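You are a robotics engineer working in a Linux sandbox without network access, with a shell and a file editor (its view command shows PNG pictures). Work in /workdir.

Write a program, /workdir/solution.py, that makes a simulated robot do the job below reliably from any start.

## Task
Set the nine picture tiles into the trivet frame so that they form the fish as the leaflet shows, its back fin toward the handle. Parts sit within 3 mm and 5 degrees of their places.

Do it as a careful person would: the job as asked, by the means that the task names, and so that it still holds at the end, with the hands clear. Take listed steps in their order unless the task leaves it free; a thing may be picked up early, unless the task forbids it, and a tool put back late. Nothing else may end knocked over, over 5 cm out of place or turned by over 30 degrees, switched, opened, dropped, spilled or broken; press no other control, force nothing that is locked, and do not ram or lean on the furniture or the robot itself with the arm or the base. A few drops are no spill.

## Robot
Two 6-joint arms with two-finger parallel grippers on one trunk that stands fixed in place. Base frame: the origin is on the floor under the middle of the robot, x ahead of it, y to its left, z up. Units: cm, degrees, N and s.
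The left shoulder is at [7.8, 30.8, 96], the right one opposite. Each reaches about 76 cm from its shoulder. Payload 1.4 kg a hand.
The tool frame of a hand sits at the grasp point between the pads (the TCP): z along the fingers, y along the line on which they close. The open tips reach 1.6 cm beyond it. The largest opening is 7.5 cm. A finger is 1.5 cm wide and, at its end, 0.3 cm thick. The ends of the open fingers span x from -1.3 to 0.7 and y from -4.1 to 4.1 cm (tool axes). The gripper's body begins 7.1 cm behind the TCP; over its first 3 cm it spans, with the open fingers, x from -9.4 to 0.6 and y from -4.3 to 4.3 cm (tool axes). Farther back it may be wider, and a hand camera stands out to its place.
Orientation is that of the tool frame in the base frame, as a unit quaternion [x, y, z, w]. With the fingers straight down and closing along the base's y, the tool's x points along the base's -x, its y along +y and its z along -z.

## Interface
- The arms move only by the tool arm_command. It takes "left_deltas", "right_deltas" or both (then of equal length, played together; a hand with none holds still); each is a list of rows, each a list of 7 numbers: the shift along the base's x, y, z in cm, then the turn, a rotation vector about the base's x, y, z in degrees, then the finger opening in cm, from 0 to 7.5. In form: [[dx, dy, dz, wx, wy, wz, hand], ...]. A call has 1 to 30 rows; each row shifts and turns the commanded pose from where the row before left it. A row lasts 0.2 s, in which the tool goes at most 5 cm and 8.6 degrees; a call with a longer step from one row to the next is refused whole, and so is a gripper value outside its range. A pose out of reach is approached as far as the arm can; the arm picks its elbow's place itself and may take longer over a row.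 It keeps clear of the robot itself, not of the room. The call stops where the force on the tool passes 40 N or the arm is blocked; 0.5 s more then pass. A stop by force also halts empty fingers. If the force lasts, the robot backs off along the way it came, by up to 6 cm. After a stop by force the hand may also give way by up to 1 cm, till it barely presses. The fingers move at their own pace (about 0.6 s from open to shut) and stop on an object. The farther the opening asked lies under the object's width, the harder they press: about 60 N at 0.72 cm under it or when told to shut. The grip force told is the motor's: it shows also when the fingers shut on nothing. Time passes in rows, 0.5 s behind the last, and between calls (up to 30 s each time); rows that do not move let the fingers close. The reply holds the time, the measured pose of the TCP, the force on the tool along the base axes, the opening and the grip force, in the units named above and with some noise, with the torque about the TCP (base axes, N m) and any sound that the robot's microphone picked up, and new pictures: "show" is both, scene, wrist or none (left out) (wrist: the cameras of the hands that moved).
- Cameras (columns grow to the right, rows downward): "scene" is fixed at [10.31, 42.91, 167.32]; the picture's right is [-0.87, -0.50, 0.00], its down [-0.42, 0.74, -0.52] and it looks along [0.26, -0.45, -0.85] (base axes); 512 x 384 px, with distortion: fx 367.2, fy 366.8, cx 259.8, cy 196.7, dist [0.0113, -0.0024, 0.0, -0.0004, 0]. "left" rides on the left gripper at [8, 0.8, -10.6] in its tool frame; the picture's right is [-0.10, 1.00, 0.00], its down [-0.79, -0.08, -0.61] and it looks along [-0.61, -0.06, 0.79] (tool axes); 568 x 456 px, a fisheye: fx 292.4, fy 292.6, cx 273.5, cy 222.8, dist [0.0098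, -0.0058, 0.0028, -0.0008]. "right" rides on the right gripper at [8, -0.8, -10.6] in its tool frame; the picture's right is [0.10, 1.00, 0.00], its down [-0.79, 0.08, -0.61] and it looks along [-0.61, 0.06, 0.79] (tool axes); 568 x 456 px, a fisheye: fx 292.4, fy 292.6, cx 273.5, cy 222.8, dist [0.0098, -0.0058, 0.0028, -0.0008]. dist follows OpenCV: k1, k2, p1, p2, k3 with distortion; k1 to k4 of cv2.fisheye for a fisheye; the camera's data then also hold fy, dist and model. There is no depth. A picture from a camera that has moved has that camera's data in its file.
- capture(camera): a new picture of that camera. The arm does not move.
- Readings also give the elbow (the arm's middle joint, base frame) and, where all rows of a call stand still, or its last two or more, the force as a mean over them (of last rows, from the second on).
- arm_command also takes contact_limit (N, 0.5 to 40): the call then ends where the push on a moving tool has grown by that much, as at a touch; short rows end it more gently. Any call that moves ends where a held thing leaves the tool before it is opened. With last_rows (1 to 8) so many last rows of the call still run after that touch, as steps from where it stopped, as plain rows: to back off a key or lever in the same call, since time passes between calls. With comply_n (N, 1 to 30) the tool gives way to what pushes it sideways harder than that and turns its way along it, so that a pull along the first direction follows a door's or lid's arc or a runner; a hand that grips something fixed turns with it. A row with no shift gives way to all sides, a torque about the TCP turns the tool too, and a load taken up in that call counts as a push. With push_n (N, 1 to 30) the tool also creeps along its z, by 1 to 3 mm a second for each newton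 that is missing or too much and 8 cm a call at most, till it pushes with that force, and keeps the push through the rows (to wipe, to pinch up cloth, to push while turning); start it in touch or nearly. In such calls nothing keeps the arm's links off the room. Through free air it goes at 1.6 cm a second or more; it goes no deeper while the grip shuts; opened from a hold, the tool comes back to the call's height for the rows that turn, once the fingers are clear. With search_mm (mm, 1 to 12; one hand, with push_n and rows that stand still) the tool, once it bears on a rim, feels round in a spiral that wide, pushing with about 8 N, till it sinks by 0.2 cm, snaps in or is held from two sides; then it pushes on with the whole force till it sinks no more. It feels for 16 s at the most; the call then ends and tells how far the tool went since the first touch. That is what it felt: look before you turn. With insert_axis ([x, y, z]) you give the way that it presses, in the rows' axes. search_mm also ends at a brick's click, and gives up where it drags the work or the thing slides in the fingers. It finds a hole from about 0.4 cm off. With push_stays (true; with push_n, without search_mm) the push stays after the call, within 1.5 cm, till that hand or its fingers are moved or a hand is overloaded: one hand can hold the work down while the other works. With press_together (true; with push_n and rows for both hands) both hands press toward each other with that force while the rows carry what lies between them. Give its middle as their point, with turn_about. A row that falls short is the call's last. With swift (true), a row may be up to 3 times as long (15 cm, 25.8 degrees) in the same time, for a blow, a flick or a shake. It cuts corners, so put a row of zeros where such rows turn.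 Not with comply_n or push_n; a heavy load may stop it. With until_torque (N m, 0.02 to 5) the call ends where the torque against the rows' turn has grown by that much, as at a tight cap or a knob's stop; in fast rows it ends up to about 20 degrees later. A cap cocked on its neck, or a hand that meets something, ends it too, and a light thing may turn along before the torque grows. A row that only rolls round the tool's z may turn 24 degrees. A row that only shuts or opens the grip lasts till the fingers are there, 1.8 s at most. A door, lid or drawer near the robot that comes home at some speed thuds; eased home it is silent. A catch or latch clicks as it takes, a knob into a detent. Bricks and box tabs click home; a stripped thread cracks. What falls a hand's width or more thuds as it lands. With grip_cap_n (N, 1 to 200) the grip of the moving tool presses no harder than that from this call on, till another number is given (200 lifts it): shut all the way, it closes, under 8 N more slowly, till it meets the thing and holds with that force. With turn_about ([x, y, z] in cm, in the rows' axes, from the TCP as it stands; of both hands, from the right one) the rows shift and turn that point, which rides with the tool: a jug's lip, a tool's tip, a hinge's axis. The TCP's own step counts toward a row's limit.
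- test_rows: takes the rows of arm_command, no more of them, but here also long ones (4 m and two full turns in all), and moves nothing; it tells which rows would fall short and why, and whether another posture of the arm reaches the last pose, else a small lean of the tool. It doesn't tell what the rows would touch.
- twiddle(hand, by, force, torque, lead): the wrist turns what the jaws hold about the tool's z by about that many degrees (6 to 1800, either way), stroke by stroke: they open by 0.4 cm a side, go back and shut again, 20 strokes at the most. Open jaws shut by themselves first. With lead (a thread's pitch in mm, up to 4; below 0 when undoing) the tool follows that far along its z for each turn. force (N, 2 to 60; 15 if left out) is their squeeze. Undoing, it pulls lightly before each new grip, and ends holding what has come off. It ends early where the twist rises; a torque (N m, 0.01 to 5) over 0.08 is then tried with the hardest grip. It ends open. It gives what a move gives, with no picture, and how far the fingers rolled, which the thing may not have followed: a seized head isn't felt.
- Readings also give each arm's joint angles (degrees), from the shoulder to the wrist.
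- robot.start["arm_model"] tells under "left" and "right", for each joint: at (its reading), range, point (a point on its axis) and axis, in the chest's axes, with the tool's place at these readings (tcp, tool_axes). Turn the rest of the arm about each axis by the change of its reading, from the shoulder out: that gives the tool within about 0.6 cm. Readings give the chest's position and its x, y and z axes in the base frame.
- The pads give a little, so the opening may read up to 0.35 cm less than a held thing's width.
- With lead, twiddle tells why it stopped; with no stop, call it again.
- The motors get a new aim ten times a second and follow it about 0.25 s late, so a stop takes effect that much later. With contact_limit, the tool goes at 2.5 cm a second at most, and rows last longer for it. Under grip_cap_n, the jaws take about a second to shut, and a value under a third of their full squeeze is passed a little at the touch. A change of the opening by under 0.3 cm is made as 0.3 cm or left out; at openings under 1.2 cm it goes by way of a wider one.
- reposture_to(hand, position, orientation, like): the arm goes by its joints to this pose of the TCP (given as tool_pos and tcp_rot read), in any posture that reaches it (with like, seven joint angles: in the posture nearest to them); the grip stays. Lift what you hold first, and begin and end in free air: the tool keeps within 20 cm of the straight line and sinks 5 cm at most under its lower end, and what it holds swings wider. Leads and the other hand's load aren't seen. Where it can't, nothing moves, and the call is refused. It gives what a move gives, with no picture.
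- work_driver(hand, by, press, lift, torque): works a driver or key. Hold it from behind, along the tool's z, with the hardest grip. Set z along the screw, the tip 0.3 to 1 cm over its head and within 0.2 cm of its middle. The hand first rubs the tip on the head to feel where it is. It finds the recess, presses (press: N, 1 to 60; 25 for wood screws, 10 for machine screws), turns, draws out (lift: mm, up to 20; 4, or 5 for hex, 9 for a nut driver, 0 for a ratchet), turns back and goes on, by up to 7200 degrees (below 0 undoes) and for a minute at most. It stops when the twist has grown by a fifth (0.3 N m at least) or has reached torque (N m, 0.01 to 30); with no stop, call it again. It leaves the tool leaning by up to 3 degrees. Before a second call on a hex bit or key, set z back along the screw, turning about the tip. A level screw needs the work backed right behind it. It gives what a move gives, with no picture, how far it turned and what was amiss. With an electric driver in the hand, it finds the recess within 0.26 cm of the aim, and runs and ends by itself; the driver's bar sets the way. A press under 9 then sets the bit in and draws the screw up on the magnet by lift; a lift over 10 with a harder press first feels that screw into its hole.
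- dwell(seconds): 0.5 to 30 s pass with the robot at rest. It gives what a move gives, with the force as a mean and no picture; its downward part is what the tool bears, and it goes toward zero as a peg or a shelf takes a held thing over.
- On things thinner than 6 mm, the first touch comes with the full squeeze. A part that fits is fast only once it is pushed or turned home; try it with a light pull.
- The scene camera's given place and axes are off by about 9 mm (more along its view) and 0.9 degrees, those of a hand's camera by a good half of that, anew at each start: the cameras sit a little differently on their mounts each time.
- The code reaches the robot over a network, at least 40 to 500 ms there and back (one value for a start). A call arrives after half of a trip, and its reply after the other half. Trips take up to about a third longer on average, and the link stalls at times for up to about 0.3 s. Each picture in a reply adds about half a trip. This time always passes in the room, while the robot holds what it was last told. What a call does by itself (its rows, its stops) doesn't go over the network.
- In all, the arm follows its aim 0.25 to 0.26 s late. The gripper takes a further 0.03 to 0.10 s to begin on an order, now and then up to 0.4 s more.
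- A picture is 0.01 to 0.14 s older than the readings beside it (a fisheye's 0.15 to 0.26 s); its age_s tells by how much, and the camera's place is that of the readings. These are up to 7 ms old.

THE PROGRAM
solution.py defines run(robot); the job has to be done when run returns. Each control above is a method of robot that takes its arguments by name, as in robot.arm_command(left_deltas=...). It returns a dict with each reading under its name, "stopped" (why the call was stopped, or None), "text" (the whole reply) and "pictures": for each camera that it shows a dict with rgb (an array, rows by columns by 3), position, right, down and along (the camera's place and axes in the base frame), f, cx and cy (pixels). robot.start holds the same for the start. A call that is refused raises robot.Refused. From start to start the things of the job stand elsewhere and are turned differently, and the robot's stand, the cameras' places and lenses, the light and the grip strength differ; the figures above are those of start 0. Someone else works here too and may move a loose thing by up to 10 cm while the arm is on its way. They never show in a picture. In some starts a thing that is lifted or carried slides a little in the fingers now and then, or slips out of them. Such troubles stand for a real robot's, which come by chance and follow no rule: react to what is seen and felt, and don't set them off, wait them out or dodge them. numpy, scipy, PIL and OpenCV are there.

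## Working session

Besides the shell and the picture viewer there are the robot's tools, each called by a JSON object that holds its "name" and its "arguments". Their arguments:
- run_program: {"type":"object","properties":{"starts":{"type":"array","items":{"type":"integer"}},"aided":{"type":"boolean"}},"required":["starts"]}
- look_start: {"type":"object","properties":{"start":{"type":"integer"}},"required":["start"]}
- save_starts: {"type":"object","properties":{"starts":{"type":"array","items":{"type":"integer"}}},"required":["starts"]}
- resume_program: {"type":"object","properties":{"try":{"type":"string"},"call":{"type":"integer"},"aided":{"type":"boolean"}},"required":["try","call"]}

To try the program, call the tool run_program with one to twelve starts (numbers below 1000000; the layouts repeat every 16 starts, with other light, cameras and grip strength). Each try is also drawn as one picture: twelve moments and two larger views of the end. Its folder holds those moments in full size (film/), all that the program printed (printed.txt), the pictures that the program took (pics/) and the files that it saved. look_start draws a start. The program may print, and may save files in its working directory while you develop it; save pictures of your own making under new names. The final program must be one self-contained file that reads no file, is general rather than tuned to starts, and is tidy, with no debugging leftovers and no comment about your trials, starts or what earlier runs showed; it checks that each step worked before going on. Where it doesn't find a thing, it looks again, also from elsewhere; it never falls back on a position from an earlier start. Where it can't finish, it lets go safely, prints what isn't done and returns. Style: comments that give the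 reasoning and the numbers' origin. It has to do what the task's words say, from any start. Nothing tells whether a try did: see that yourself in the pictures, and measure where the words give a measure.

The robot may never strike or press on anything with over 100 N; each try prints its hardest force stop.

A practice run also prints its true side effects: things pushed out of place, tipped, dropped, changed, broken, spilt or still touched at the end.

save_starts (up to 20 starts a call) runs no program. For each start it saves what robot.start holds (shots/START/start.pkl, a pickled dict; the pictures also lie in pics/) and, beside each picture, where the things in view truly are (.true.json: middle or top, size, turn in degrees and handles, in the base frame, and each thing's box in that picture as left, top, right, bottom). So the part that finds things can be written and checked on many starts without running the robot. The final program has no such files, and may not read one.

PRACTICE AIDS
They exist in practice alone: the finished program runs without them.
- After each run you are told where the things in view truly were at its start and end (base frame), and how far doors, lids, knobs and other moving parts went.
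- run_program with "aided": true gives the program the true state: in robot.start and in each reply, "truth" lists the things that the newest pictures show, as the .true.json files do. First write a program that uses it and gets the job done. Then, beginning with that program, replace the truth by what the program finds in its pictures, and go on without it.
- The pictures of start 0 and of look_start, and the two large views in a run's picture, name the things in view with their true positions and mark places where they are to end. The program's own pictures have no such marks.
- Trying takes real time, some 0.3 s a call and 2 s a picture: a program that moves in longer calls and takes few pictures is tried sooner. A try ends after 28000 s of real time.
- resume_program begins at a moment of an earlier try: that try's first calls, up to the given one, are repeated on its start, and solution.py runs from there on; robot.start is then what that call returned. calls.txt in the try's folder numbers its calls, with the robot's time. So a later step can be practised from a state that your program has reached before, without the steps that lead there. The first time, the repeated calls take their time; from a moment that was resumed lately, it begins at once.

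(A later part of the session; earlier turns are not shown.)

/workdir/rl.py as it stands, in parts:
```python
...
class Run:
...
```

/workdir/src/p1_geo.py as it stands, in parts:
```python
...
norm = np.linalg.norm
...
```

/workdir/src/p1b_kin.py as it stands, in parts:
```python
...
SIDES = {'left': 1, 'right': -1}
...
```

```bash
cd /workdir && cat src/p5_job.py
```

```text
# -------------------------------------------------------------------------------- the job
# Poses (x, y, z, yaw, lean) of the left hand, mirrored for the right. From a round of lookouts
# the two cameras see the table in front of the robot from three angles each.
ROUNDS_OF_LOOKOUTS = [[(27, 27, 98, 0, 0), (39, 26, 98, 0, 25), (38, 14, 97, -22, 32)],
                      [(33, 14, 100, -30, 10), (40, 30, 101, -35, 25), (30, 20, 96, 10, 25)]]
PARKED = (21, 47, 97, 20, 0)       # beside the table, out of the other arm's way
# Searched to 16 cm all round, these points cover what the arms can reach.
SEARCH_POINTS = [(x, y) for y in (-20, 20, 0, -38, 38) for x in (54, 34)]
NUDGE_REACH = 2.0       # a tile that is further off its pocket is picked up again
MOST_NUDGES, MOST_STEPS = 5, 30     # for one tile; a plain one takes two steps, fetch and deliver
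CARRYING = TABLE + THICK + HOVER    # the height of a carried tile's top


def mirrored(hand, x, y, z, yaw, lean):
    return hand_pose(x, y * SIDES[hand], z, yaw * SIDES[hand], lean)


def difference(first, second):
    """How far two poses are apart, in cm; five degrees count as one."""
    change = to_vector(inv(first) @ second)
    return max(norm(change[:3]), norm(change[3:]) / 5)


def corner_error(offset):
    """How far a tile's worst corner is from its place along the pocket's sides."""
    return abs(offset[:2, 3]).max() + HALF * np.radians(abs(yaw_of(offset)))


def sits(offset, eye):
    """Whether a tile is down in its pocket; offset and the camera's place are in the pocket's axes.

    One that has caught on a rib tilts by 6 degrees, or lies 0.5 cm too high and as far to the side.
    From 16 cm, the tilt is seen to 2 degrees and the depth to 0.3 cm, and worse from further off.
    So the place is judged by where the corners show in the plane that the tile should lie in.
    """
    places = np.array([(x, y, 0) for x in (-HALF, HALF) for y in (-HALF, HALF)])
    corners = apply(offset, places)
    in_plane = eye + (corners - eye) * eye[2] / (eye[2] - corners[:, 2:])
    sits.dbg = corners[:, 2].max(), abs(in_plane - places).max(), norm(eye)  # dev
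    return (tilt_of(offset) < 0.22 * norm(eye) and offset[2, 3] < 0.024 * norm(eye)
            and abs(in_plane - places).max() < 0.33)


def overhang(offset):
    """The side on which a tile's underside sticks out of its pocket most.

    Returns a pose at the pocket's edge, x outward, where a push would bring the tile in, and
    how far out it is.
    """
    turns = [level(yaw=yaw) for yaw in range(0, 360, 90)]
    corners = [(HALF, HALF, -THICK), (HALF, -HALF, -THICK)]
    out = np.array([apply(inv(turn) @ offset @ turn, corners)[:, 0] - HALF for turn in turns])
    side = out.max(1).argmax()
    left, right = out[side]
    # A push toward the corner that is further out also turns the tile straight.
    return turns[side] @ level(HALF, 0.7 * HALF * (left - right) / (abs(left) + abs(right))), out.max()


class Job:
    def __init__(self, robot):
        self.readings = dict(robot.start)
        self.arms = [Arm(hand, robot, self.readings) for hand in SIDES]
        self.table = None
        self.working = None     # the arm that is not parked
        self.carrier = None     # the arm that holds a tile
        self.held = None        # that tile's pose in the tool's axes
        self.spot = None        # where it is to be laid down; None for its pocket
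        self.doubt = None       # a place round which things are not as the map has them
        self.grips = []         # the grips (hand, side) that have been tried on the present tile
        self.deliveries = 0     # how often it has been brought to its pocket in the present grip
        self.nudges = 0         # how often it has been nudged since

    # ---- looking over the table
    def calibrate(self, shots):
        """Sets each arm's camera mount and joint offsets; returns the frame's pose, if it is seen.

        shots holds each arm's pictures, each with the tool's pose as read.
        """
        sightings, first, handle = [], None, np.zeros(4)
        for arm in self.arms:
            mount = find_mount([View(*shot, arm.mount) for shot in shots[arm]], arm.mount)
            if mount is None:
                return None
            arm.mount = mount
            for picture, read in shots[arm]:
                view = View(picture, read, mount).beside_hand()
                fits = (fit_frame(view, guess, *UNCALIBRATED)
                        for guess in guess_frame(view, level(45, 0, TABLE), 25, 35))
                frame, covariance = next(filter(None, fits), (None, None))
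                if frame is not None:
                    # All sightings are turned like the first; then they vote on the handle's side.
                    first = frame if first is None else first
                    quarters = level(yaw=90 * round(yaw_of(inv(frame) @ first) / 90))
                    turn = np.kron(np.eye(2), quarters[:3, :3])
                    handle += handle_side(view, frame @ quarters)
                    sightings.append((arm.hand, read, inv(read) @ frame @ quarters,
                                      turn.T @ covariance @ turn))
        hands = [hand for hand, *_ in sightings]
        if min(map(hands.count, SIDES)) < 2 or handle.max() < 0.5:
            return None
        offsets, frame = fit_joint_offsets(sightings, first)
        for arm in self.arms:
            arm.offsets = offsets[arm.hand]
        note('calibrated', offsets=offsets, mounts={a.hand: a.mount for a in self.arms}, frame=frame)  # dev
        return frame @ level(yaw=90 * handle.argmax())

    def look_out(self):
        """Starts the map with the frame and the leaflet; returns the pictures, hands alternating."""
        shots = {arm: [] for arm in self.arms}
        for arm in self.arms:
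            arm.move(mirrored(arm.hand, *PARKED))
        for lookouts in ROUNDS_OF_LOOKOUTS:
            for arm in self.arms:
                for place in lookouts:
                    with contextlib.suppress(Trouble):      # a picture from short of it serves as well
                        arm.move(mirrored(arm.hand, *place))
                    shots[arm].append((arm.picture(), arm.read()))
                arm.move(mirrored(arm.hand, *PARKED))
            if (frame := self.calibrate(shots)) is None:
                continue
            views = [[View(picture, shifted_joints(arm.hand, read, arm.offsets), arm.mount)
                      for picture, read in shots[arm]] for arm in self.arms]
            self.table = Table(frame, find_leaflet(views, frame))
            if self.table.leaflet is not None:
                break
        if self.table is None:
            raise GiveUp('the frame is not in sight')
        return [view for pair in zip(*views) for view in pair]

    def survey(self):
        """Finds the frame, the leaflet, the tiles and room to lay a tile down."""
        views = self.look_out()
        for name in TILES:
            found = []
            for view in views[2:] + views[:2]:      # the middle lookouts show the most
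                plane = level(42, view.camera[1, 3], TABLE + THICK)
                found.append(best_tile(view, name, guess_tiles(view, name, plane, 30, 32),
                                       slack=(0.5, 2.0), reaches=(4, 3, 2, 2)))
                if found[-1][1] > SURE_MATCH:
                    break
            tile, _ = max(found, key=lambda fit: fit[1])
            note('search', name, match=_, tile=tile)  # dev
            if tile is not None:
                self.table.loose[name] = level(*tile[:2, 3], TABLE + THICK, yaw_of(tile))
        self.table.find_spots(views)
        note('table', spots=self.table.spots, leaflet=self.table.leaflet)  # dev
        # A tile that isn't on the map would be in the way unawares.
        for name in TILES:
            if name not in self.table.loose:
                with contextlib.suppress(Trouble, GiveUp):      # it is sought again in its turn
                    self.seek(name)

    def views_round(self, points):
        """Pictures of these points, each from two sides, taken as they are asked for."""
        for point in points:
            for arm, tool in self.table.viewpoints(self.arms, point):
                self.travel(arm, tool)
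                yield arm.look(), point

    def sight_frame(self, view, expected, tiles):
        """The frame's pose in a picture, which also goes on the map, or None.

        tiles are those that are not on the map; they may hide parts of it.
        """
        hiding = list(self.table.loose.values()) + tiles
        frame = find_frame(view, expected, self.table.seated, hiding)
        note('frame', fit=frame, expected=expected, others=hiding, seated=list(self.table.seated), agree=fit_frame.dbg[2].sum(), found=fit_frame.dbg[1].sum())  # dev
        if frame is not None:
            self.table.frame = level(*frame[:2, 3], TABLE, yaw_of(frame))
        return frame

    def enter(self, view, name, tile):
        """Puts a loose tile on the map; returns its pose in the picture, levelled if it lies level.

        An arm's idea of height is up to 1 cm off. So on the map the height is the table's or,
        for a tile that lies on the frame, is taken from the frame.
        """
        table = self.table
        table.loose.pop(name, None)
        # The tilt is seen to 5 degrees at worst. Leaning on the rim or on a tile makes 13 or more.
        flat = tilt_of(tile) < 9 and tile[2, 3] < TABLE + THICK + 1.3
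        if flat and table.off_centre(tile) > FRAME_HALF + 1.5:
            table.loose[name] = level(*tile[:2, 3], TABLE + THICK, yaw_of(tile))
            return levelled(tile)
        frame = self.sight_frame(view, table.frame, [tile])
        mapped = tile if frame is None else table.frame @ inv(frame) @ tile
        if tilt_of(mapped) > 4:
            table.loose[name] = mapped
            return tile
        lowest = TABLE + (SEATED_TOP if table.off_centre(mapped) < RIM_INSIDE else THICK)
        table.loose[name] = level(*mapped[:2, 3], max(mapped[2, 3], lowest), yaw_of(mapped))
        return levelled(tile)

    def seek(self, name):
        """Looks about until a tile is found, and the frame too where it should be in sight.

        The likeliest places come first. The other tiles that turn up are entered as well.
        """
        table = self.table
        likely = [self.doubt, table.loose.pop(name, None), table.frame]
        self.doubt = None
        points = [place[:2, 3] for place in likely if place is not None] + SEARCH_POINTS
        for view, point in self.views_round(points):
            far_from_frame = norm(table.frame[:2, 3] - point) > 2 * FRAME_HALF
            frame_known = far_from_frame or self.sight_frame(view, table.frame, []) is not None
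            for other in self.missing():
                # One that has slipped may lie on the frame, a little higher.
                for height in (THICK, SEATED_TOP + 0.5) if other == name else (THICK,):
                    tile = find_tile(view, other, level(*point, TABLE + height), 16)
                    if tile is not None:
                        self.enter(view, other, tile)
                        break
            if name in table.loose and frame_known:
                return
        raise GiveUp(f'the {name} tile is not to be found')

    # ---- moving about
    def rise(self, arm):
        """Straight up to carrying height."""
        height = CARRYING - DEPTH - points_of(arm.tool(), FINGERTIPS)[:, 2].min()
        if height > 0.5:
            arm.move(raised(arm.tool(), height))

    def travel(self, arm, target):
        """Takes a hand across the table, at carrying height or above, with the other one parked."""
        if self.working not in (None, arm):
            self.park()
        self.working = arm
        self.rise(arm)
        arm.follow(self.table.route(arm, arm.tool(), target))

    def park(self):
        if self.working:
            self.travel(self.working, mirrored(self.working.hand, *PARKED))
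        self.working = None

    # ---- one tile
    def sight_tile(self, arm, name, expected):
        """A loose tile's pose as this arm sees it from near."""
        view = arm.look()
        tile = find_tile(view, name, expected)
        if tile is None:
            raise Trouble(f'the {name} tile is not where it was')
        return self.enter(view, name, tile)

    def fetch(self, name):
        """Grips and lifts a tile, unless it turns out to have moved."""
        table = self.table
        arm, way, self.spot = table.plan(self.arms, name, self.grips)
        note('plan', name, hand=arm.hand, way=WAYS[way], spot=self.spot)  # dev
        expected, arm.opening = table.loose[name], APPROACH
        grip = table.grips_on(expected)[way]
        self.travel(arm, raised(expected @ grip, HOVER))
        tile = self.sight_tile(arm, name, expected)
        if difference(expected, tile) > 2:      # more than the two arms' maps differ by
            return
        # The fingers go down beside the tile only once a look from just above it agrees.
        for height, across, upright in ((DEPTH + 1.0, 0.3, 0.4), (0, 0.2, 0.1)):
            for _ in range(3):
                arm.settle(raised(tile @ grip, height), across, upright, 1.5)
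                expected, tile = tile, self.sight_tile(arm, name, tile)
                if difference(expected, tile) > 1:
                    return
                miss = (raised(tile @ grip, height) - arm.tool())[:3, 3]
                if norm(miss[:2]) < across + 0.2 and abs(miss[2]) < upright + 0.08:
                    break
        held = inv(arm.tool()) @ tile
        self.grips.append((arm.hand, WAYS[way][0]))
        self.deliveries = self.nudges = 0
        arm.set_fingers(SQUEEZE)
        note('gripped', name, miss=to_vector(inv(tile @ grip) @ arm.tool()), opening=arm.gap())  # dev
        self.carrier, self.held = arm, level(y=-held[1, 3]) @ held      # the fingers centre it
        del table.loose[name]
        if arm.holds():
            self.rise(arm)
        if not arm.holds():
            raise Trouble(f'the {name} tile is not in the fingers')

    def sight_load(self, name):
        """Finds the held tile, which may have slid, in a new picture; returns the picture."""
        arm = self.carrier
        view, tool = arm.look(), arm.tool()
        tile = find_tile(view, name, tool @ self.held, 3) if arm.holds() else None
        if tile is None:
            raise Trouble(f'the {name} tile does not show in the fingers')
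        self.held = inv(tool) @ tile
        return view

    def let_go(self, opening):
        arm, self.carrier = self.carrier, None
        arm.set_fingers(opening)
        self.rise(arm)

    def lay_down(self, name, spot):
        """Puts the held tile on the table. The arm is soft: some millimetres too deep are a touch."""
        arm, table = self.carrier, self.table
        try:
            self.travel(arm, raised(spot, HOVER) @ inv(self.held))
            arm.ease(spot @ inv(self.held))
        except Trouble:
            if self.carrier.holds():
                table.spots = table.spots[norm(table.spots - spot[:3, 3], axis=1) > HALF]
            raise
        arm.relax()
        table.loose[name] = spot
        self.let_go(APPROACH)

    def drop_height(self, name):
        """How low the held tile can go over its pocket and stay 0.2 cm above the ribs.

        The fingertips, whose ends are known less well, stay 0.45 cm above the rim or the seated
        tiles: else they would shove the frame as they open.
        """
        tips = apply(inv(self.held), FINGERTIPS)
        beside = [inv(pocket(name)) @ pocket(other) for other in self.table.seated]
        over_tile = any(abs(apply(inv(tile), tips)[:, :2]).max(1).min() < HALF + 0.3 for tile in beside)
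        below_tips = 0 if over_tile else RIM_TOP - SEATED_TOP
        return max(below_tips + 0.45 - tips[:, 2].min(), RIB_TOP - FLOOR + 0.2)

    def insert(self, name):
        """Lines the held tile up just over its pocket and lets it drop in."""
        arm, frame = self.carrier, self.table.frame

        def over_pocket(height):
            return frame @ raised(pocket(name), height) @ inv(self.held)

        def measure():
            view = self.sight_load(name)
            seen = self.sight_frame(view, frame, [arm.tool() @ self.held])
            if seen is None or difference(frame, seen) > 2:
                raise Trouble('the frame is not where it was')
            return seen

        self.travel(arm, over_pocket(CARRYING - TABLE - SEATED_TOP))
        frame = measure()
        if not np.isfinite(self.table.cost(arm, over_pocket(1), 1.0)):
            raise Trouble(f'the {name} tile cannot be brought to its pocket as it is held')
        # It comes into line while it is still above the seated tiles.
        arm.settle(over_pocket(THICK + 0.6), 0.15, 0.4, 1.2)
        frame = measure()
        # The ribs' roofs lead in a tile that is up to 0.3 cm off, and measuring and letting go
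        # add about 0.1 cm. The joints stick and slip, so each try is allowed a little more.
        for tolerance in (0.11, 0.12, 0.13, 0.15, 0.17, 0.2):
            height = self.drop_height(name)
            arm.settle(over_pocket(height), 0.06, 0.12, 0.7, 6)
            frame = measure()
            offset = inv(frame @ pocket(name)) @ arm.tool() @ self.held
            note('over', name, offset=to_vector(offset), height=height)  # dev
            in_line = corner_error(offset) < tolerance and tilt_of(offset) < 3
            if in_line and abs(offset[2, 3] - height) < 0.25:
                self.let_go(RELEASE)
                self.check_seat(arm.look(), name)
                return
        raise Trouble(f'the {name} tile does not come into line with its pocket')

    def deliver(self, name):
        """Takes the held tile where it was planned to go.

        If it can't get there as it is held, or after three tries at its pocket, it is laid down
        to be gripped anew.
        """
        arm, table = self.carrier, self.table
        target = table.home(name) if self.spot is None else self.spot
        self.deliveries += 1
        if (self.deliveries > (3 if self.spot is None else 1)
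                or not np.isfinite(table.cost(arm, target @ inv(self.held), 0.95))):
            self.lay_down(name, table.nearest_spot(arm, name, self.held))
        elif self.spot is None:
            self.insert(name)
        else:
            self.lay_down(name, self.spot)
            self.grips.pop()        # this one served

    def check_seat(self, view, name):
        """Enters a tile as seated if the picture shows it down in its pocket, else as loose.

        Returns the pocket's pose as seen.
        """
        table = self.table
        if name in table.seated:
            table.seated.remove(name)
        table.loose.pop(name, None)
        tile = find_tile(view, name, table.home(name), 5)
        if tile is None:
            raise Trouble(f'the {name} tile does not show in the frame')
        frame = self.sight_frame(view, table.frame, [tile])
        if frame is None:
            raise Trouble('the frame is not where it was')
        home = frame @ pocket(name)
        if sits(inv(home) @ tile, apply(inv(home), view.camera[:3, 3])):
            table.seated.append(name)
        else:
            table.loose[name] = table.home(name) @ inv(home) @ tile
        note('placed', name, offset=to_vector(inv(home) @ tile), sits=name in table.seated, why=np.array(sits.dbg))  # dev
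        return home

    def off_pocket(self, name):
        return inv(self.table.home(name)) @ self.table.loose[name]

    def nudge(self, name):
        """Pushes a tile that has caught on a rib or on the rim into its pocket, from the side."""
        table = self.table
        # The hand has to reach the pocket's middle, to look, and the spot beside the tile.
        hands = np.array([hand_pose(0, 0, 0, yaw, lean) @ FROM_TIP for yaw, lean, _ in WAYS])
        stops = [level(), level(*overhang(self.off_pocket(name))[0][:3, 3] * 1.6)]
        costs = [sum(table.cost(arm, table.home(name) @ stop @ hands) for stop in stops) + PLACE_COSTS
                 for arm in self.arms]
        arm, way = np.unravel_index(np.argmin(costs), np.shape(costs))
        self.nudges += 1
        if not np.isfinite(costs[arm][way]):
            return
        arm, hand = self.arms[arm], hands[way]
        arm.opening = APPROACH
        self.travel(arm, raised(table.home(name) @ hand, CARRYING - TABLE - SEATED_TOP))
        home = self.check_seat(arm.look(), name)
        if name in table.seated or corner_error(self.off_pocket(name)) > NUDGE_REACH:
            return
        edge, out = overhang(self.off_pocket(name))
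        front = apply(inv(level(yaw=yaw_of(edge))) @ hand, SHUT_TIPS)[:, 0].min()
        note('nudge', name, hand=arm.hand, way=WAYS[way], edge=edge, out=out, front=front)  # dev

        def tips_at(distance, height):
            return home @ level(*apply(edge, (distance - front, 0, height))) @ hand

        # The tips go down to just under the level of the seated tiles. If they land on one,
        # they must only rest on it: friction holds back a soft arm that presses.
        arm.opening = 0.0
        arm.move(tips_at(out + 0.8, 2.5))
        arm.settle(tips_at(out + 0.8, 1.0), 0.2, 0.3, 2.0)
        arm.ease(tips_at(out + 0.8, -0.3))
        arm.relax()
        height = (arm.tool() - tips_at(out + 0.8, 0))[2, 3] + 0.05
        # Each try pushes a little further; the pocket stops the tile and the arm gives way.
        for distance in (out + 0.2, -0.15 * self.nudges):
            arm.settle(tips_at(distance, height), 0.1, 0.2, 3.0, 4)
        arm.move(tips_at(0.2, 2.5))
        arm.opening = APPROACH
        arm.move(raised(home @ hand, CARRYING - TABLE - SEATED_TOP))
        self.check_seat(arm.look(), name)

    def take_stock(self):
        """After trouble: notes where to look, and whether the tile is still in the fingers."""
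        arm = self.working
        if self.carrier and not self.carrier.holds():
            arm, self.carrier = self.carrier, None
            arm.set_fingers(RELEASE)
        if arm:
            self.doubt = arm.tool()

    def set_tile(self, name):
        """Takes the step that the state of things calls for until the tile is seated."""
        table = self.table
        self.doubt, self.grips, self.nudges = None, [], 0
        for _ in range(MOST_STEPS):
            if name in table.seated:
                return
            try:
                if self.carrier:
                    self.deliver(name)
                elif self.doubt is not None or name not in table.loose:
                    self.seek(name)
                elif corner_error(self.off_pocket(name)) < NUDGE_REACH and self.nudges < MOST_NUDGES:
                    self.nudge(name)
                else:
                    self.fetch(name)
            except Trouble as trouble:
                print(f'Setting the {name} tile: {trouble}.')
                self.take_stock()
        if name not in table.seated:
            raise GiveUp(f'it is not seated after {MOST_STEPS} steps')

    def missing(self):
        return [name for name in TILES if self.table is None or name not in self.table.seated]

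    def inspect(self):
        """Looks at the whole fish; a tile that doesn't show in its pocket is seated no more."""
        unconfirmed = list(self.table.seated)
        with contextlib.suppress(Trouble):
            for view, _ in self.views_round([self.table.frame[:2, 3]]):
                for name in unconfirmed:
                    with contextlib.suppress(Trouble):
                        self.check_seat(view, name)
                if not (unconfirmed := [name for name in unconfirmed if name not in self.table.seated]):
                    return

    def put_away(self, name):
        """Lays the tile down if it is still held. With nowhere to go, it is let go where it is."""
        for _ in range(5):
            try:
                if self.carrier:
                    self.lay_down(name, self.table.nearest_spot(self.carrier, name, self.held))
                return
            except Trouble as trouble:
                print(f'Laying the {name} tile down: {trouble}.')
                self.take_stock()
        if self.carrier:
            with contextlib.suppress(Trouble):
                self.carrier.ease(raised(self.carrier.tool(), -HOVER))
            self.let_go(APPROACH)

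    def set_missing(self):
        """Sets the tiles in the leaflet's order. One that fails doesn't hold up the others."""
        for name in self.missing():
            try:
                self.set_tile(name)
            except GiveUp as trouble:
                print(f'Leaving the {name} tile: {trouble}.')
                self.put_away(name)

    def clear_hands(self):
        """Takes the hands away from the work."""
        for _ in range(3):
            try:
                return self.park()
            except Trouble as trouble:
                print(f'Clearing the hands: {trouble}.')


def run(robot):
    job = Job(robot)
    try:
        job.survey()
        job.set_missing()
        job.inspect()
        job.set_missing()
    except (Trouble, GiveUp) as trouble:
        print(f'Giving up: {trouble}.')
    job.clear_hands()
    if job.missing():
        print(f'Not set in the frame: {", ".join(job.missing())}.')
    else:
        print('All nine tiles are seated.')
```

```bash
cd /workdir && cat src/p4_plan.py src/x_faults.py src/dev.py brief.py show.py rl.py
```

```text
# ------------------------------------------------------------------------------- planning
APPROACH = 6.3      # 0.75 cm of room at each side of a tile
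SQUEEZE = 4.1       # 0.65 cm under a tile's width: nearly the full grip force
RELEASE = 5.6       # enough for a tile to slide down a rib's roof
DEPTH = 0.7         # how far the fingertips reach down a tile's sides; it then has 1.1 cm to drop
HOVER = 4.5         # over a lying tile; a carried one then clears the seated ones by 1.8 cm

# Ways to grip a tile: each side; leaning forward, which reaches further; in the middle or
# nearer to the camera, which does too. Upright and in the middle is best.
WAYS = list(itertools.product(range(0, 360, 90), range(0, 46, 5), (0.0, 1.2)))
FROM_TIP = level(-TIP_NEAR, 0, -TIP_END)    # the TCP as seen from the lowest edge of the fingertips
GRIPS = np.array([level(yaw=side) @ hand_pose(-0.4 - back, 0, -DEPTH, 0, lean) @ FROM_TIP
                  for side, lean, back in WAYS])
# A leaning hand's camera sees the tile edge-on and misjudges its distance. That matters little
# when picking and much over the pocket: rather than lean by 35 degrees there, grip anew.
PICK_COSTS = np.array([(lean / 35) ** 2 + 0.25 * back for _, lean, back in WAYS])
PLACE_COSTS = np.array([(lean / 24) ** 3 + 0.25 * back for _, lean, back in WAYS])
REGRIP_COST = 2.0
FAR_SIDE = 28.0     # how far a hand may reach across the middle and stay clear of the parked one

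# The hand's outline in the tool's axes: the fingertips, open and shut, then body, wrist and camera.
FINGERTIPS = np.array([(x, side * y, TIP_END) for x in (TIP_NEAR, TIP_FAR) for side in (-1, 1)
                       for y in (APPROACH / 2, APPROACH / 2 + 0.45)])
SHUT_TIPS = np.array([(x, y, z) for y in (-0.35, 0.35)
                      for x, z in ((TIP_NEAR, TIP_END), (TIP_FAR, TIP_END), (TIP_NEAR, TIP_END - 0.5))])
HAND_BODY = np.array([(x, side * y, z) for side in (-1, 1) for x, y, z in (
    (0.6, 3.6, 1.6), (-9.4, 4.3, -7.1), (-9.4, 4.5, -11), (0.6, 6, -6), (-8, 4, -22),
    (7, 2.5, -8), (10, 2.5, -11), (8, 2.5, -13))])


def box_distance(thing, points, low, high):
    """How far points are from a box in a thing's axes; below 0 inside it."""
    local = apply(inv(thing), points)
    return np.maximum(low - local, local - high).max(-1)


def points_of(tools, outline):
    return outline @ tools[..., :3, :3].swapaxes(-1, -2) + tools[..., None, :3, 3]


class Table:
    """The map of the things on the table, which is taken as level and at its known height."""

    def __init__(self, frame, leaflet):
        self.frame, self.leaflet = frame, leaflet
        self.loose = {}         # name: pose, as last seen
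        self.seated = []        # names
        self.spots = None       # where a tile's top may be when it is laid down in between

    def home(self, name):
        return self.frame @ pocket(name)

    def others(self, name):
        return [tile for other, tile in self.loose.items() if other != name]

    def room_to_leaflet(self, tools):
        if self.leaflet is None:
            return np.full(tools.shape[:-2], 99.0)
        x, y, z = np.moveaxis(points_of(inv(self.leaflet) @ tools, HAND_BODY), -1, 0)
        slope = np.radians(LEAFLET_SLOPE)
        return np.max([z * np.cos(slope) - x * np.sin(slope), abs(y) - LEAFLET_HALF,
                       z - LEAFLET_TOP, x - LEAFLET_DEPTH], 0).min(-1)

    def room_to_things(self, points, name):
        """The distance of points from the frame and from all tiles but this one."""
        boxes = [(self.frame, (-FRAME_HALF, -FRAME_HALF, -9), (FRAME_HALF, FRAME_HALF, RIM_TOP)),
                 (self.frame, (0, -HANDLE_HALF, -9), (HANDLE_END, HANDLE_HALF, RIM_TOP))]
        boxes += [(tile, (-HALF, -HALF, -9), (HALF, HALF, 0))
                  for tile in self.others(name) + [self.home(other) for other in self.seated]]
        return np.min([box_distance(thing, points, low, high) for thing, low, high in boxes], 0)

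    def cost(self, arm, tools, most_strain=0.85):
        """How awkward poses are for an arm; infinite out of range, at the leaflet or the other arm.

        A plan keeps 0.8 cm off the leaflet and some range to spare. With a higher most_strain,
        it is asked whether what was planned can still be carried out.
        """
        costs, usable = np.full(tools.shape[:-2], np.inf), arm.strain(tools) < most_strain
        tools = tools[usable]
        strain = np.maximum(arm.strain(tools), arm.strain(raised(tools, HOVER)))
        room = np.minimum(self.room_to_leaflet(tools), FAR_SIDE + SIDES[arm.hand] * tools[:, 1, 3])
        costs[usable] = np.where((strain < most_strain) & (room > 1.65 - most_strain),
                                 2 * strain ** 2 + np.maximum(3 - room, 0), np.inf)
        return costs

    def off_centre(self, tile):
        """How far a tile's middle is from the frame's, along the frame's sides."""
        return abs(apply(inv(self.frame), tile[:3, 3])[:2]).max()

    def grips_on(self, tile):
        """A tile that has fallen into a wrong pocket is taken higher up, to clear the rim."""
        sunk = self.off_centre(tile) < RIM_INSIDE and tile[2, 3] < TABLE + SEATED_TOP + 0.3
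        return raised(GRIPS, 0.25 * sunk)

    def pick_costs(self, arms, name, tile):
        """For each arm, the cost of each grip on a tile that lies there."""
        tools = tile @ self.grips_on(tile)
        fingers = self.room_to_things(points_of(tools, FINGERTIPS), name).min(-1)
        body = self.room_to_things(points_of(tools, HAND_BODY[2:]), name).min(-1)
        # Fingers with under 0.6 cm of room may graze a neighbour, which is better avoided.
        crowding = np.where((fingers > 0.1) & (body > 0.5), 2 * np.maximum(0.6 - fingers, 0), np.inf)
        return np.array([self.cost(arm, tools) + crowding + PICK_COSTS for arm in arms])

    def find_spots(self, views):
        """Notes the places with 4 cm of table all round.

        Table is what is white in most pictures, or lies under the frame or a tile.
        """
        points = apply(level(*self.frame[:3, 3]) @ level(2), grid(20, 38, 1))
        votes = sum(shown * np.where(colours.min(-1) > 0.72, 1.0, -0.7)
                    for colours, shown in (view.from_above(np.eye(4), points) for view in views))
        table = (votes > 0) | (self.room_to_things(points, None) < 2)
        if self.leaflet is not None:
            behind = (0, -LEAFLET_HALF, -9), (99, LEAFLET_HALF, 9)
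            table &= box_distance(self.leaflet, points, *behind) > 1
        room = cv2.distanceTransform(np.pad(table, 1).astype(np.uint8), cv2.DIST_L2, 5)[1:-1, 1:-1]
        pass  # dev
        self.spots = points[::2, ::2][room[::2, ::2] > 4] + (0, 0, THICK)

    def free_spots(self, name):
        """Poses in which a tile could be laid down with room for the fingers all round."""
        spots = self.spots[self.room_to_things(self.spots - (0, 0, 1), name) > APPROACH / 2 + 1.4]
        return np.reshape([level(*spot, yaw) for spot in spots for yaw in range(0, 360, 15)], (-1, 4, 4))

    def nearest_spot(self, arm, name, held):
        """Where an arm can best lay down the tile that it holds."""
        spots = self.free_spots(name)
        tools = spots @ inv(held)
        costs = self.cost(arm, tools) + 0.1 * norm(tools - arm.tool(), axis=(1, 2))
        if not np.isfinite(costs).any():
            raise Trouble(f'there is no room to lay the {name} tile down')
        return spots[costs.argmin()]

    def viewpoints(self, arms, point):
        """Two arms' poses, from different sides, whose pictures show the table round (x, y)."""
        yaws, leans = np.array(list(itertools.product(range(0, 360, 20), range(0, 46, 15)))).T
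        # The free part of the picture has its middle on a line just in front of the fingertips.
        tools = np.array([hand_pose(*point, TABLE + THICK, yaw, lean) @ level(-2.5, 0, -17)
                          for yaw, lean in zip(yaws, leans)])
        costs = np.array([self.cost(arm, tools) + (leans / 30) ** 2 + 0.2 * arm.strain(tools)
                          + 0.01 * norm(tools[:, :3, 3] - arm_base(arm.hand), axis=1) for arm in arms])
        for _ in range(2):
            arm, best = np.unravel_index(costs.argmin(), costs.shape)
            if np.isfinite(costs[arm, best]):
                yield arms[arm], tools[best]
            costs[:, np.cos(np.radians(yaws - yaws[best])) > 0.6] = np.inf

    def route(self, arm, start, end):
        """A path that stays in range and off the leaflet: straight, or drawn in toward the shoulder."""
        def drawn_in(tool, radius):
            away = (tool[:3, 3] - arm_base(arm.hand)) * (1, 1, 0)
            return level(*away * min(radius / norm(away) - 1, 0)) @ tool

        least_room = min(2.5, self.room_to_leaflet(np.array([start, end])).min() - 0.1)
        most_strain = max(0.9, arm.strain(np.array([start, end])).max() + 0.01)
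        for radii in ((), (44, None), (None, 44), (44, 44), (36, 36)):
            stops = [drawn_in(tool, radius) for tool, radius in zip((start, end), radii) if radius]
            path = np.concatenate([arm.line(a, b) for a, b in zip([start] + stops, stops + [end])])
            if arm.strain(path).max() < most_strain and self.room_to_leaflet(path).min() > least_room:
                return path
        raise Trouble(f'no clear way for the {arm.hand} hand')

    def plan(self, arms, name, failed):
        """The next transfer for a tile: (arm, index of the grip, spot), with spot None for its pocket.

        A tile that no single grip takes to its pocket is laid down in between, where it can be
        taken again by another side or by the other hand. failed counts the grips that went wrong.
        """
        places = np.array([self.cost(arm, self.home(name) @ GRIPS) + PLACE_COSTS for arm in arms])
        picks = self.pick_costs(arms, name, self.loose[name])
        picks += [[0.5 * failed.count((arm.hand, way[0])) ** 2 for way in WAYS] for arm in arms]
        costs, spot = picks + places, None
        if costs.min() > REGRIP_COST:
            spots = self.free_spots(name)
            there = np.stack([self.cost(arm, spots[:, None] @ GRIPS) for arm in arms], 1)
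            distances = norm((spots - self.loose[name])[:, :3, 3], axis=1)
            first = picks + there + REGRIP_COST + 0.01 * distances[:, None, None]
            # The room for the second grip takes long to work out, so the likeliest spots come first.
            least = first.min((1, 2)) + (there + PICK_COSTS + places).min((1, 2))
            for k in least.argsort()[:300]:
                if least[k] >= costs.min():
                    break
                total = first[k] + (self.pick_costs(arms, name, spots[k]) + places).min()
                if total.min() < costs.min():
                    costs, spot = total, spots[k]
        arm, way = np.unravel_index(costs.argmin(), costs.shape)
        if not np.isfinite(costs.min()):
            raise Trouble(f'no hand can take the {name} tile to its place')
        self.dbg = costs.min()  # dev
        return arms[arm], way, spot




# dev: faults in the map
_cal = Job.calibrate; N = [0]
def calibrate(self, shots):
    N[0] += 1
    return _cal(self, shots) if N[0] > 1 else None
Job.calibrate = calibrate
_spots = Table.find_spots
def find_spots(self, views):
    _spots(self, views)
    for k in ('blue', 'green'): self.loose.pop(k)
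Table.find_spots = find_spots
SHIFT = {'teal': (5, -7, 0, 0), 'pink': (-6, 3, 0, 12), 'red': (0, -8, 0, 0)}
_insert = Job.insert
def insert(self, name):
    if name in SHIFT: self.table.frame = self.table.frame @ level(*SHIFT.pop(name))
    return _insert(self, name)
Job.insert = insert
_set = Job.set_tile; G = {'orange'}
_deliver = Job.deliver
def deliver(self, name):
    if name in G: G.clear(); raise GiveUp('given up for a test')
    return _deliver(self, name)
Job.deliver = deliver

import pickle, time, traceback
LOG = []
def note(kind, name='', **data):
    LOG.append(dict(kind=kind, name=name, **data))
class Spy:
    def __init__(s, robot):
        s.robot, s.start, s.Refused, s.n = robot, robot.start, robot.Refused, 0
        s.keep('start', {}, robot.start)
    def keep(s, call, args, r):
        e = {k: v for k, v in r.items() if k != 'pictures'}
        e['pictures'] = {c: {k: v for k, v in p.items() if k != 'rgb'} for c, p in r.get('pictures', {}).items()}
        LOG.append(dict(kind='call', call=call, args=args, reply=e, n=s.n, cpu=time.process_time()))
    def __getattr__(s, call):
        def f(**args):
            r = getattr(s.robot, call)(**args); s.n += 1; s.keep(call, args, r); return r
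        return f
_run = run
def run(robot):
    try: _run(Spy(robot))
    except Exception: print(traceback.format_exc()[-700:])
    finally: pickle.dump(LOG, open('log.pkl', 'wb'))
# the story of a run: plans, grips, placements, with the truth of the present tile
from rl import *
import sys
R=Run(sys.argv[1]); a,b=(int(sys.argv[2]),int(sys.argv[3])) if len(sys.argv)>3 else (0,9999)
n=0; cur=None; last=None
def P(m): return None if m is None else np.r_[m[:3,3],yaw_of(m),tilt_of(m)].round(1)
for e in R.L:
    if e['kind']=='call':
        n=e['n']
        if a<=n<=b and e['reply'].get('stopped'): print(n,'STOP',e['reply']['stopped'][:80])
        continue
    if not a<=n<=b: continue
    k=e['kind']
    if k=='plan': cur=e['name']; print(n,'plan',cur,e['hand'],e['way'],P(e['spot']))
    elif k in('dropped',): print(n,k,e['name'])
    elif k=='nudge': print(n,k,e['name'],e['hand'],e['way'],P(e['edge']),round(e['out'],2))
    elif k=='placed': print(n,k,e['name'],e['offset'],e['sits'],e['why'])
    elif k=='frame' and e['fit'] is None: print(n,'no frame',e['agree'],e['found'])
    elif k=='tile' and e['name']==cur and (e['tile'] is None or difference(e['tile'],e['expected'])>1 or e['match']<0.6):
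        t=R.truth(n,cur); print(n,'  tile',cur,round(e['match'],2),P(e['tile']),'true',t and (t['centre'],t['yaw']+90,t['tilt']))
import pickle, sys, numpy as np
np.set_printoptions(precision=2, suppress=True, linewidth=250)
L = pickle.load(open(sys.argv[1] + '/log.pkl', 'rb'))
a, b = (int(sys.argv[2]), int(sys.argv[3])) if len(sys.argv) > 3 else (0, 9999)
n = 0
for e in L:
    if e['kind'] == 'call':
        n = e['n']
        if not a <= n <= b: continue
        r = e['reply']; ar = e['args']
        if e['call'] == 'capture': print(n, 'capture', ar['camera'], 'cpu%.1f' % e['cpu']); continue
        if e['call'] == 'dwell':
            if 'D' in sys.argv: print(n, 'dwell', r['left_tool_pos'], r['right_tool_pos'])
            continue
        if 't' not in r: print(n, e['call'], r['text'][:200]); continue
        hand = 'left' if 'left_deltas' in ar or ar.get('camera') == 'left' else 'right'
        rows = np.array(ar.get(hand + '_deltas', [[0]*7]))
        print(n, hand[0], 't%.1f' % r.get('t', -1), len(rows), rows[:, :6].sum(0), rows[-1, 6], '->', np.array(r[hand + '_tool_pos']), 'op', r[hand + '_opening'], r[hand + '_grip_force'], 'F', np.array(r[hand + '_ft_force']), r['stopped'] or '' if 'stopped' in r else '')
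    elif a <= n <= b:
        d = {k: (v if not (isinstance(v, np.ndarray) and v.shape == (4, 4)) else np.r_[v[:3, 3], np.degrees(np.arctan2(v[1, 0], v[0, 0]))]) for k, v in e.items() if k not in ('kind', 'name', 'spots', 'fit', 'others', 'mounts', 'seated')}
        print('   ', e['kind'], e['name'], ' '.join(f'{k}={np.round(v,2) if isinstance(v,(float,np.floating)) else v}' for k, v in d.items()))
# run-log helpers
import glob, pickle, json
for _f in sorted(glob.glob('/workdir/src/p[1-5]*.py')): exec(compile(open(_f).read(),_f,'exec'))
np.set_printoptions(precision=2, suppress=True, linewidth=220)
def note(*a, **k): pass
def cam(p): return pose(Rotation.from_matrix(np.column_stack([p['right'],p['down'],p['along']])).as_matrix(),p['position'])
def toolread(r,h): return pose(Rotation.from_quat(r[h+'_tcp_rot']).as_matrix(),r[h+'_tool_pos'])
def wrap(a): return (a+180)%360-180
class Run:
    def __init__(s, d):
        s.d = d; s.L = pickle.load(open(d + '/log.pkl', 'rb'))
        s.files = [f for f in sorted(glob.glob(d + '/pics/*.png'), key=lambda f: int(f.split('/')[-1].split('_')[0])) if not f.split('/')[-1].startswith('000')]
        s.caps = {}; rd = {}; k = 0; s.offsets = s.mounts = None
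        for i, e in enumerate(s.L):
            if e['kind'] == 'calibrated': s.offsets, s.mounts = e['offsets'], e['mounts']
            if e['kind'] == 'call':
                rd = {**rd, **e['reply']}
                if e['call'] == 'capture':
                    h = e['args']['camera']; notes = []
                    for x in s.L[i+1:]:
                        if x['kind'] == 'call': break
                        notes.append(x)
                    s.caps[e['n']] = dict(hand=h, file=s.files[k] if k < len(s.files) else None, pic=e['reply']['pictures'][h], rd=rd, notes=notes, truth=e['reply'].get('truth')); k += 1
    def tool(s, n):
        c = s.caps[n]; return shifted_joints(c['hand'], toolread(c['rd'], c['hand']), s.offsets[c['hand']])
    def view(s, n):
        c = s.caps[n]; p = dict(c['pic']); p['rgb'] = cv2.imread(c['file'])[..., ::-1]
        return View(p, s.tool(n), s.mounts[c['hand']], c['rd'][c['hand']+'_opening'])
    def note(s, n, kind):
        return next((x for x in s.caps[n]['notes'] if x['kind'] == kind), None)
    def truth(s, n, name):
        return next((t for t in s.caps[n]['truth'] or [] if name in t['name']), None)
def canvas(view, z=2): return cv2.resize(np.clip(view.rgb * view.white, 0, 255).astype(np.uint8)[..., ::-1], None, fx=z, fy=z, interpolation=cv2.INTER_CUBIC).copy()
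def dots(im, px, col, z=2, r=1):
    for p in px: cv2.circle(im, tuple(np.round((np.asarray(p) + 0.5) * z * 16 - 8).astype(int)), r * 16, col, -1, cv2.LINE_AA, 4)
```

```bash
cd /workdir && export OMP_NUM_THREADS=1 OPENBLAS_NUM_THREADS=1; cat runs/024_start16/printed.txt | head -50; echo; cat runs/024_start19/printed.txt | head -70; ls runs/024_start19
```

```text
Setting the teal tile: the frame is not where it was.
Setting the blue tile: the left hand was stopped: something is in its way.
Setting the pink tile: the frame is not where it was.
Leaving the orange tile: given up for a test.
Setting the red tile: the frame is not where it was.
Setting the red tile: the left hand was stopped: something is in its way.
Setting the red tile: the left hand was stopped: something is in its way.
Setting the red tile: the left hand was stopped: something is in its way.
Setting the red tile: the left hand was stopped: something is in its way.
All nine tiles are seated.

Setting the teal tile: the frame is not where it was.
Setting the teal tile: the frame is not where it was.
Setting the teal tile: the frame is not where it was.
Setting the teal tile: the right hand was stopped: something is in its way.
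Setting the teal tile: the right hand was stopped: something is in its way.
Setting the teal tile: the right hand was stopped: something is in its way.
Setting the teal tile: the right hand was stopped: something is in its way.
Setting the teal tile: the right hand was stopped: something is in its way.
Setting the teal tile: the right hand was stopped: something is in its way.
Setting the teal tile: the right hand was stopped: something is in its way.
Setting the teal tile: the frame is not where it was.
Setting the teal tile: the frame is not where it was.
Setting the teal tile: the frame is not where it was.
Setting the yellow tile: the yellow tile is not in the fingers.
Setting the pink tile: the right hand was stopped: stopped in row 1 (right hand): the held thing left the tool; the commanded pose is now the measured one.
Setting the pink tile: the frame is not where it was.
Leaving the orange tile: given up for a test.
Laying the orange tile down: the left hand was stopped: stopped in row 4 (left hand): the held thing left the tool; the commanded pose is now the measured one.
Setting the red tile: the left hand was stopped: stopped in row 2 (left hand): the held thing left the tool; the commanded pose is now the measured one.
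Setting the red tile: the frame is not where it was.
Setting the red tile: the left hand was stopped: out of reach.
Setting the red tile: the left hand was stopped: out of reach.
Setting the red tile: the left hand was stopped: something is in its way.
All nine tiles are seated.
calls.txt
film
film.png
log.pkl
pics
printed.txt
solution.py
```

```bash
cd /workdir && export OMP_NUM_THREADS=1 OPENBLAS_NUM_THREADS=1; cat > t36.py <<'E'
# lag after each arm_command: reconstruct the aim and list the calls with a big lag
from rl import *
import sys
for d in sys.argv[2:]:
    R=Run(d); thr=float(sys.argv[1])
    rd=dict(R.L[0]['reply']); aim={h:np.array(rd[h+'_tool_pos']) for h in SIDES}
    for e in R.L[1:]:
        if e['kind']!='call': continue
        rd.update(e['reply'])
        if e['call']!='arm_command': continue
        h='left' if 'left_deltas' in e['args'] else 'right'
        rows=np.array(e['args'][h+'_deltas']); aim[h]=aim[h]+rows[:,:3].sum(0)
        lag=aim[h]-np.array(rd[h+'_tool_pos'])
        st=e['reply'].get('stopped') or ('as far as' in e['reply']['text'] and 'short')
        if norm(lag)>thr or st:
            print(d[5:],e['n'],h[0],len(rows),rows[:,:6].sum(0),rows[-1,6],'->',np.array(rd[h+'_tool_pos']),'lag',lag,'F',np.array(rd[h+'_ft_force']),str(st)[:70] if st else '')
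        if st: aim[h]=np.array(rd[h+'_tool_pos'])
E
python t36.py 1.3 runs/024_start16 runs/024_start19
```

```text
024_start16 217 l 2 [ 0.04 -0.02  3.77 -0.   -0.    0.  ] 4.1 -> [66.06  9.42 80.  ] lag [ 0.6  -0.29  1.8 ] F [-1.8  1.1 -2. ] 
024_start16 218 l 1 [-0.6   0.29 -1.8   0.    0.    0.  ] 4.1 -> [65.56  9.53 78.65] lag [ 0.5  -0.11  1.35] F [ 4.2 -2.6 -1.1] 
024_start16 468 l 7 [-0.06 -0.13 -3.82 -0.96 -0.39 -0.21] 4.1 -> [39.13 -1.64 80.16] lag [ 0.04  0.18 -2.22] F [-0.3  1.4 12.9] 
024_start16 472 l 8 [ 0.04  0.09 -4.39  0.21 -0.01  0.04] 4.1 -> [41.21  0.32 80.13] lag [ 0.08  0.18 -2.2 ] F [ 0.4 -0.1 11. ] 
024_start16 476 l 10 [-0.51  0.34 -5.46  1.05  1.14  0.08] 4.1 -> [43.24 -1.86 80.12] lag [-0.25  0.45 -2.96] F [-1.4  1.7 14. ] 
024_start16 479 l 6 [ 0.33  0.11 -3.22 -0.84 -0.84 -0.06] 4.1 -> [45.2   0.2  80.08] lag [ 0.1   0.52 -2.72] F [-2.2  0.9 11.6] 
024_start16 483 l 7 [ 0.1   0.12 -3.94 -0.75 -0.27 -0.01] 4.1 -> [43.34  2.65 79.32] lag [ 0.16  0.29 -1.38] F [ 1.1 -1.   7.3] 
024_start19 82 r 9 [-0.15 -0.2  -4.82 -0.7  -0.09  0.27] 4.1 -> [49.44  4.64 79.3 ] lag [-0.21 -0.01 -2.03] F [ 2.2 -0.1  6.6] 
024_start19 86 r 8 [-0.22 -0.01 -4.51  0.05 -0.08 -0.19] 4.1 -> [47.36  6.67 79.39] lag [ 0.01  0.04 -1.7 ] F [1.2 1.2 7. ] 
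024_start19 88 r 1 [ 0.02  0.02  1.76  0.   -0.    0.  ] 4.1 -> [46.97  6.29 79.95] lag [0.41 0.4  1.2 ] F [ 0.2 -0.5 -0.6] 
024_start19 90 r 9 [-0.31 -0.37 -5.13 -0.94  0.23  0.24] 4.1 -> [45.65  4.68 79.26] lag [-0.2  -0.22 -1.87] F [1.9 1.3 6.5] 
024_start19 94 r 9 [-0.46 -0.03 -5.26 -0.34  0.64  0.48] 4.1 -> [44.19  6.53 79.2 ] lag [-0.54  0.19 -2.32] F [-5.2 -5.3  6.5] 
024_start19 98 r 8 [-0.08 -0.27 -4.36 -0.29 -0.14  0.23] 4.1 -> [41.92  4.76 79.19] lag [-0.03 -0.23 -2.08] F [1.5 1.6 8.9] 
024_start19 102 r 9 [-0.4   0.01 -4.82  0.21  0.61  0.11] 4.1 -> [38.38  4.9  79.19] lag [-0.24  0.04 -1.82] F [ 2.3 -0.9  6.9] 
024_start19 106 r 9 [-0.33  0.17 -4.84 -0.08  0.24 -0.01] 4.1 -> [36.21  3.09 79.13] lag [-0.33  0.09 -1.86] F [ 1.2 -1.1  9.3] 
024_start19 330 r 1 [ 0.01 -0.    0.66  0.    0.   -0.  ] 4.1 -> [ 48.38 -37.56  81.69] lag [ 0.16 -0.15  0.16] F [-0.7 -0.1  0.7] stopped in row 1 (right hand): the held thing left the tool; the comma
024_start19 423 l 4 [  1.34  -4.9    0.14   2.54  -0.3  -30.37] 4.1 -> [44.96 30.13 82.85] lag [ 0.14 -0.31 -0.05] F [ 2.1 -0.1 -0.3] stopped in row 4 (left hand): the held thing left the tool; the comman
024_start19 525 l 2 [ 0.01 -0.    4.4   0.    0.    0.  ] 4.1 -> [35.61 26.16 81.79] lag [ 0.09 -0.1   0.18] F [-0.1  0.3  0.2] stopped in row 2 (left hand): the held thing left the tool; the comman
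024_start19 551 l 1 [-0.01  0.01  2.08 -0.   -0.    0.  ] 4.1 -> [ 38.84 -11.07  79.74] lag [ 0.79 -0.74  4.29] F [-21.8  25.4  -1.8] short
024_start19 552 l 1 [-0.01  0.01  2.08 -0.   -0.    0.  ] 4.1 -> [ 38.72 -11.07  79.65] lag [0.11 0.01 2.17] F [-7.9  9.5  2.6] stopped in row 1 (left hand): the force on the tool passed its limit a
024_start19 553 l 1 [-0.01  0.01  2.14  0.    0.   -0.  ] 4.1 -> [ 39.16 -11.49  80.37] lag [-0.45  0.43  1.42] F [-22.5  27.2   1.3] 
024_start19 555 l 10 [ 0.66 -0.82 -5.61 -2.69  0.43 -0.14] 4.1 -> [36.55  3.7  79.84] lag [-0.83  0.55 -2.23] F [ 0.2 -1.6 13.1] 
```

```bash
cd /workdir && export OMP_NUM_THREADS=1 OPENBLAS_NUM_THREADS=1; python show.py runs/024_start19 525 566 | cut -c1-260; python brief.py runs/024_start19 60 135 | cut -c1-200
```

```text
525 l t678.5 2 [ 0.01 -0.    4.4   0.    0.    0.  ] 4.1 -> [35.61 26.16 81.79] op 4.12 0.1 F [-0.1  0.3  0.2] stopped in row 2 (left hand): the held thing left the tool; the commanded pose is now the measured one
526 l t679.5 2 [0. 0. 0. 0. 0. 0.] 5.6 -> [35.63 26.15 81.76] op 5.63 0.1 F [ 0.  -0.3  1. ] 
527 l t680.9 4 [ -1.45  -2.41  11.94   6.04  -2.26 -22.96] 5.6 -> [34.08 23.76 93.31] op 5.63 0.1 F [-0.9  0.6 -2.6] 
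530 capture left cpu102.7
    tile orange match=0.1 tile=None expected=[33.5  27.95 76.5   0.  ]
    tile red match=0.93 tile=[33.9  28.   76.71  8.26] expected=[33.5  27.95 76.5   0.  ]
    tile grey match=0.08 tile=None expected=[33.5  27.95 76.5   0.  ]
    plan red hand=left way=(0, 5, 0.0) spot=None
531 l t688.3 17 [  2.05   2.78 -11.63 -13.71  -0.54 127.05] 6.3 -> [36.34 26.57 82.24] op 6.33 0.2 F [ 1.1 -1.  -0.3] 
533 capture left cpu103.8
    tile red match=0.93 tile=[33.93 28.36 76.68  8.95] expected=[33.9  28.   76.5   8.27]
534 l t691.2 5 [-0.07  0.25 -2.72  0.31 -0.12  1.23] 6.3 -> [36.3  26.63 79.62] op 6.33 0.0 F [ 3.4  0.1 -0.9] 
535 l t692.0 1 [-0.05  0.16 -0.3  -0.16 -0.03  0.03] 6.3 -> [36.24 26.81 79.28] op 6.33 0.1 F [0.5 0.3 0.5] 
537 capture left cpu103.9
    tile red match=0.91 tile=[33.94 28.36 76.6   8.89] expected=[33.93 28.36 76.68  8.95]
538 l t694.6 3 [-0.    0.04 -1.58 -0.17  0.06 -0.3 ] 6.3 -> [36.19 27.04 77.7 ] op 6.33 0.0 F [-1.9 -0.2  1.5] 
539 l t695.4 1 [ 0.03 -0.12 -0.21  0.02 -0.19 -0.15] 6.3 -> [36.17 26.92 77.44] op 6.33 0.0 F [0.3 1.  0.6] 
541 capture left cpu104.0
    tile red match=0.82 tile=[33.9  28.25 76.64  8.97] expected=[33.94 28.36 76.6   8.9 ]
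542 l t697.9 2 [0. 0. 0. 0. 0. 0.] 4.1 -> [36.25 26.88 77.44] op 4.71 51.7 F [ 0.3 -0.3  0.1] 
    gripped red miss=[-0.07  0.12  0.    0.13  0.16  0.19] opening=4.71
543 l t698.9 2 [ 0.01 -0.    4.36 -0.   -0.    0.  ] 4.1 -> [35.76 26.8  81.25] op 4.71 51.2 F [ 0.2  0.  -1.7] 
544 l t699.7 1 [ 0.   -0.    0.53 -0.    0.    0.  ] 4.1 -> [35.78 26.87 81.75] op 4.71 51.7 F [ 0.7  0.8 -0.7] 
545 l t702.8 12 [  3.51 -38.67  -0.23  -3.33   0.91  -7.88] 4.1 -> [ 39.6  -12.11  81.92] op 4.71 52.5 F [-2.3  2.5 -0.4] 
550 capture left cpu104.1
    tile red match=0.91 tile=[39.05 -7.71 78.95  1.93] expected=[39.1  -7.68 78.99  0.99]
    frame  expected=[45.91 -9.44 75.    1.28] agree=64 found=64
551 l t708.8 1 [-0.01  0.01  2.08 -0.   -0.    0.  ] 4.1 -> [ 38.84 -11.07  79.74] op 4.71 52.1 F [-21.8  25.4  -1.8] 
552 l t709.7 1 [-0.01  0.01  2.08 -0.   -0.    0.  ] 4.1 -> [ 38.72 -11.07  79.65] op 4.71 52.1 F [-7.9  9.5  2.6] stopped in row 1 (left hand): the force on the tool passed its limit at 40 N (the readings are from after the stop); the commanded pose is now th
553 l t710.6 1 [-0.01  0.01  2.14  0.    0.   -0.  ] 4.1 -> [ 39.16 -11.49  80.37] op 4.71 52.1 F [-22.5  27.2   1.3] 
554 l t713.0 9 [ -3.64  16.13   1.43   3.84  -2.95 -61.99] 4.1 -> [34.86  5.46 82.91] op 4.71 52.1 F [ 3.5 -3.8 -0.7] 
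555 l t715.6 10 [ 0.66 -0.82 -5.61 -2.69  0.43 -0.14] 4.1 -> [36.55  3.7  79.84] op 4.71 52.1 F [ 0.2 -1.6 13.1] 
556 l t716.5 1 [ 0.83 -0.55  2.23  0.    0.    0.  ] 4.1 -> [36.72  3.8  80.53] op 4.71 52.1 F [-3.1  3.1  0.6] 
557 l t717.4 1 [ 0.   -0.    1.36  0.    0.   -0.  ] 4.1 -> [36.62  4.01 80.91] op 4.71 51.9 F [ 0.3  0.  -1.4] 
558 l t718.6 3 [  1.03   2.59   0.92   2.15  -0.09 -15.08] 4.1 -> [37.68  6.44 81.52] op 4.71 52.2 F [ 1.9 -1.9 -1.9] 
559 l t720.8 8 [-0.03  0.16 -4.19  0.17 -0.55  0.21] 4.1 -> [37.78  6.4  79.11] op 4.71 52.0 F [ 1.3 -1.   8. ] 
560 l t721.6 1 [ 0.23 -0.05  1.18  0.    0.    0.  ] 4.1 -> [37.77  6.43 79.27] op 4.71 51.9 F [-1.2  1.  -0.1] 
561 l t722.8 2 [0. 0. 0. 0. 0. 0.] 6.3 -> [37.78  6.42 79.25] op 6.31 0.0 F [-0.8  1.3  0.2] 
562 l t723.6 1 [ 0.   -0.    2.65  0.    0.    0.  ] 6.3 -> [37.68  6.48 81.15] op 6.31 0.1 F [ 1.  1. -2.] 
563 l t724.4 1 [ 0.   -0.    0.74 -0.   -0.   -0.  ] 6.3 -> [37.75  6.51 81.96] op 6.31 0.1 F [-0.3 -0.5 -1.7] 
564 l t726.8 9 [ -3.29  -4.46  11.66   6.58  -6.2  -63.24] 6.3 -> [34.6   2.07 93.63] op 6.31 0.1 F [ 3.  -4.1  0.2] 
566 capture left cpu105.2
    tile orange match=0.01 tile=None expected=[36.15  6.78 76.5   0.  ]
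    tile red match=0.96 tile=[ 36.39   9.79  77.45 -73.77] expected=[36.15  6.78 76.5   0.  ]
    frame  expected=[45.91 -9.44 75.    1.28] agree=204 found=245
    tile grey match=0.4 tile=None expected=[36.15  6.78 76.5   0.  ]
    plan red hand=left way=(0, 5, 0.0) spot=None
73 no frame 31 86
76 no frame 29 71
80 no frame 41 86
118 plan teal right (0, 25, 0.0) None
```

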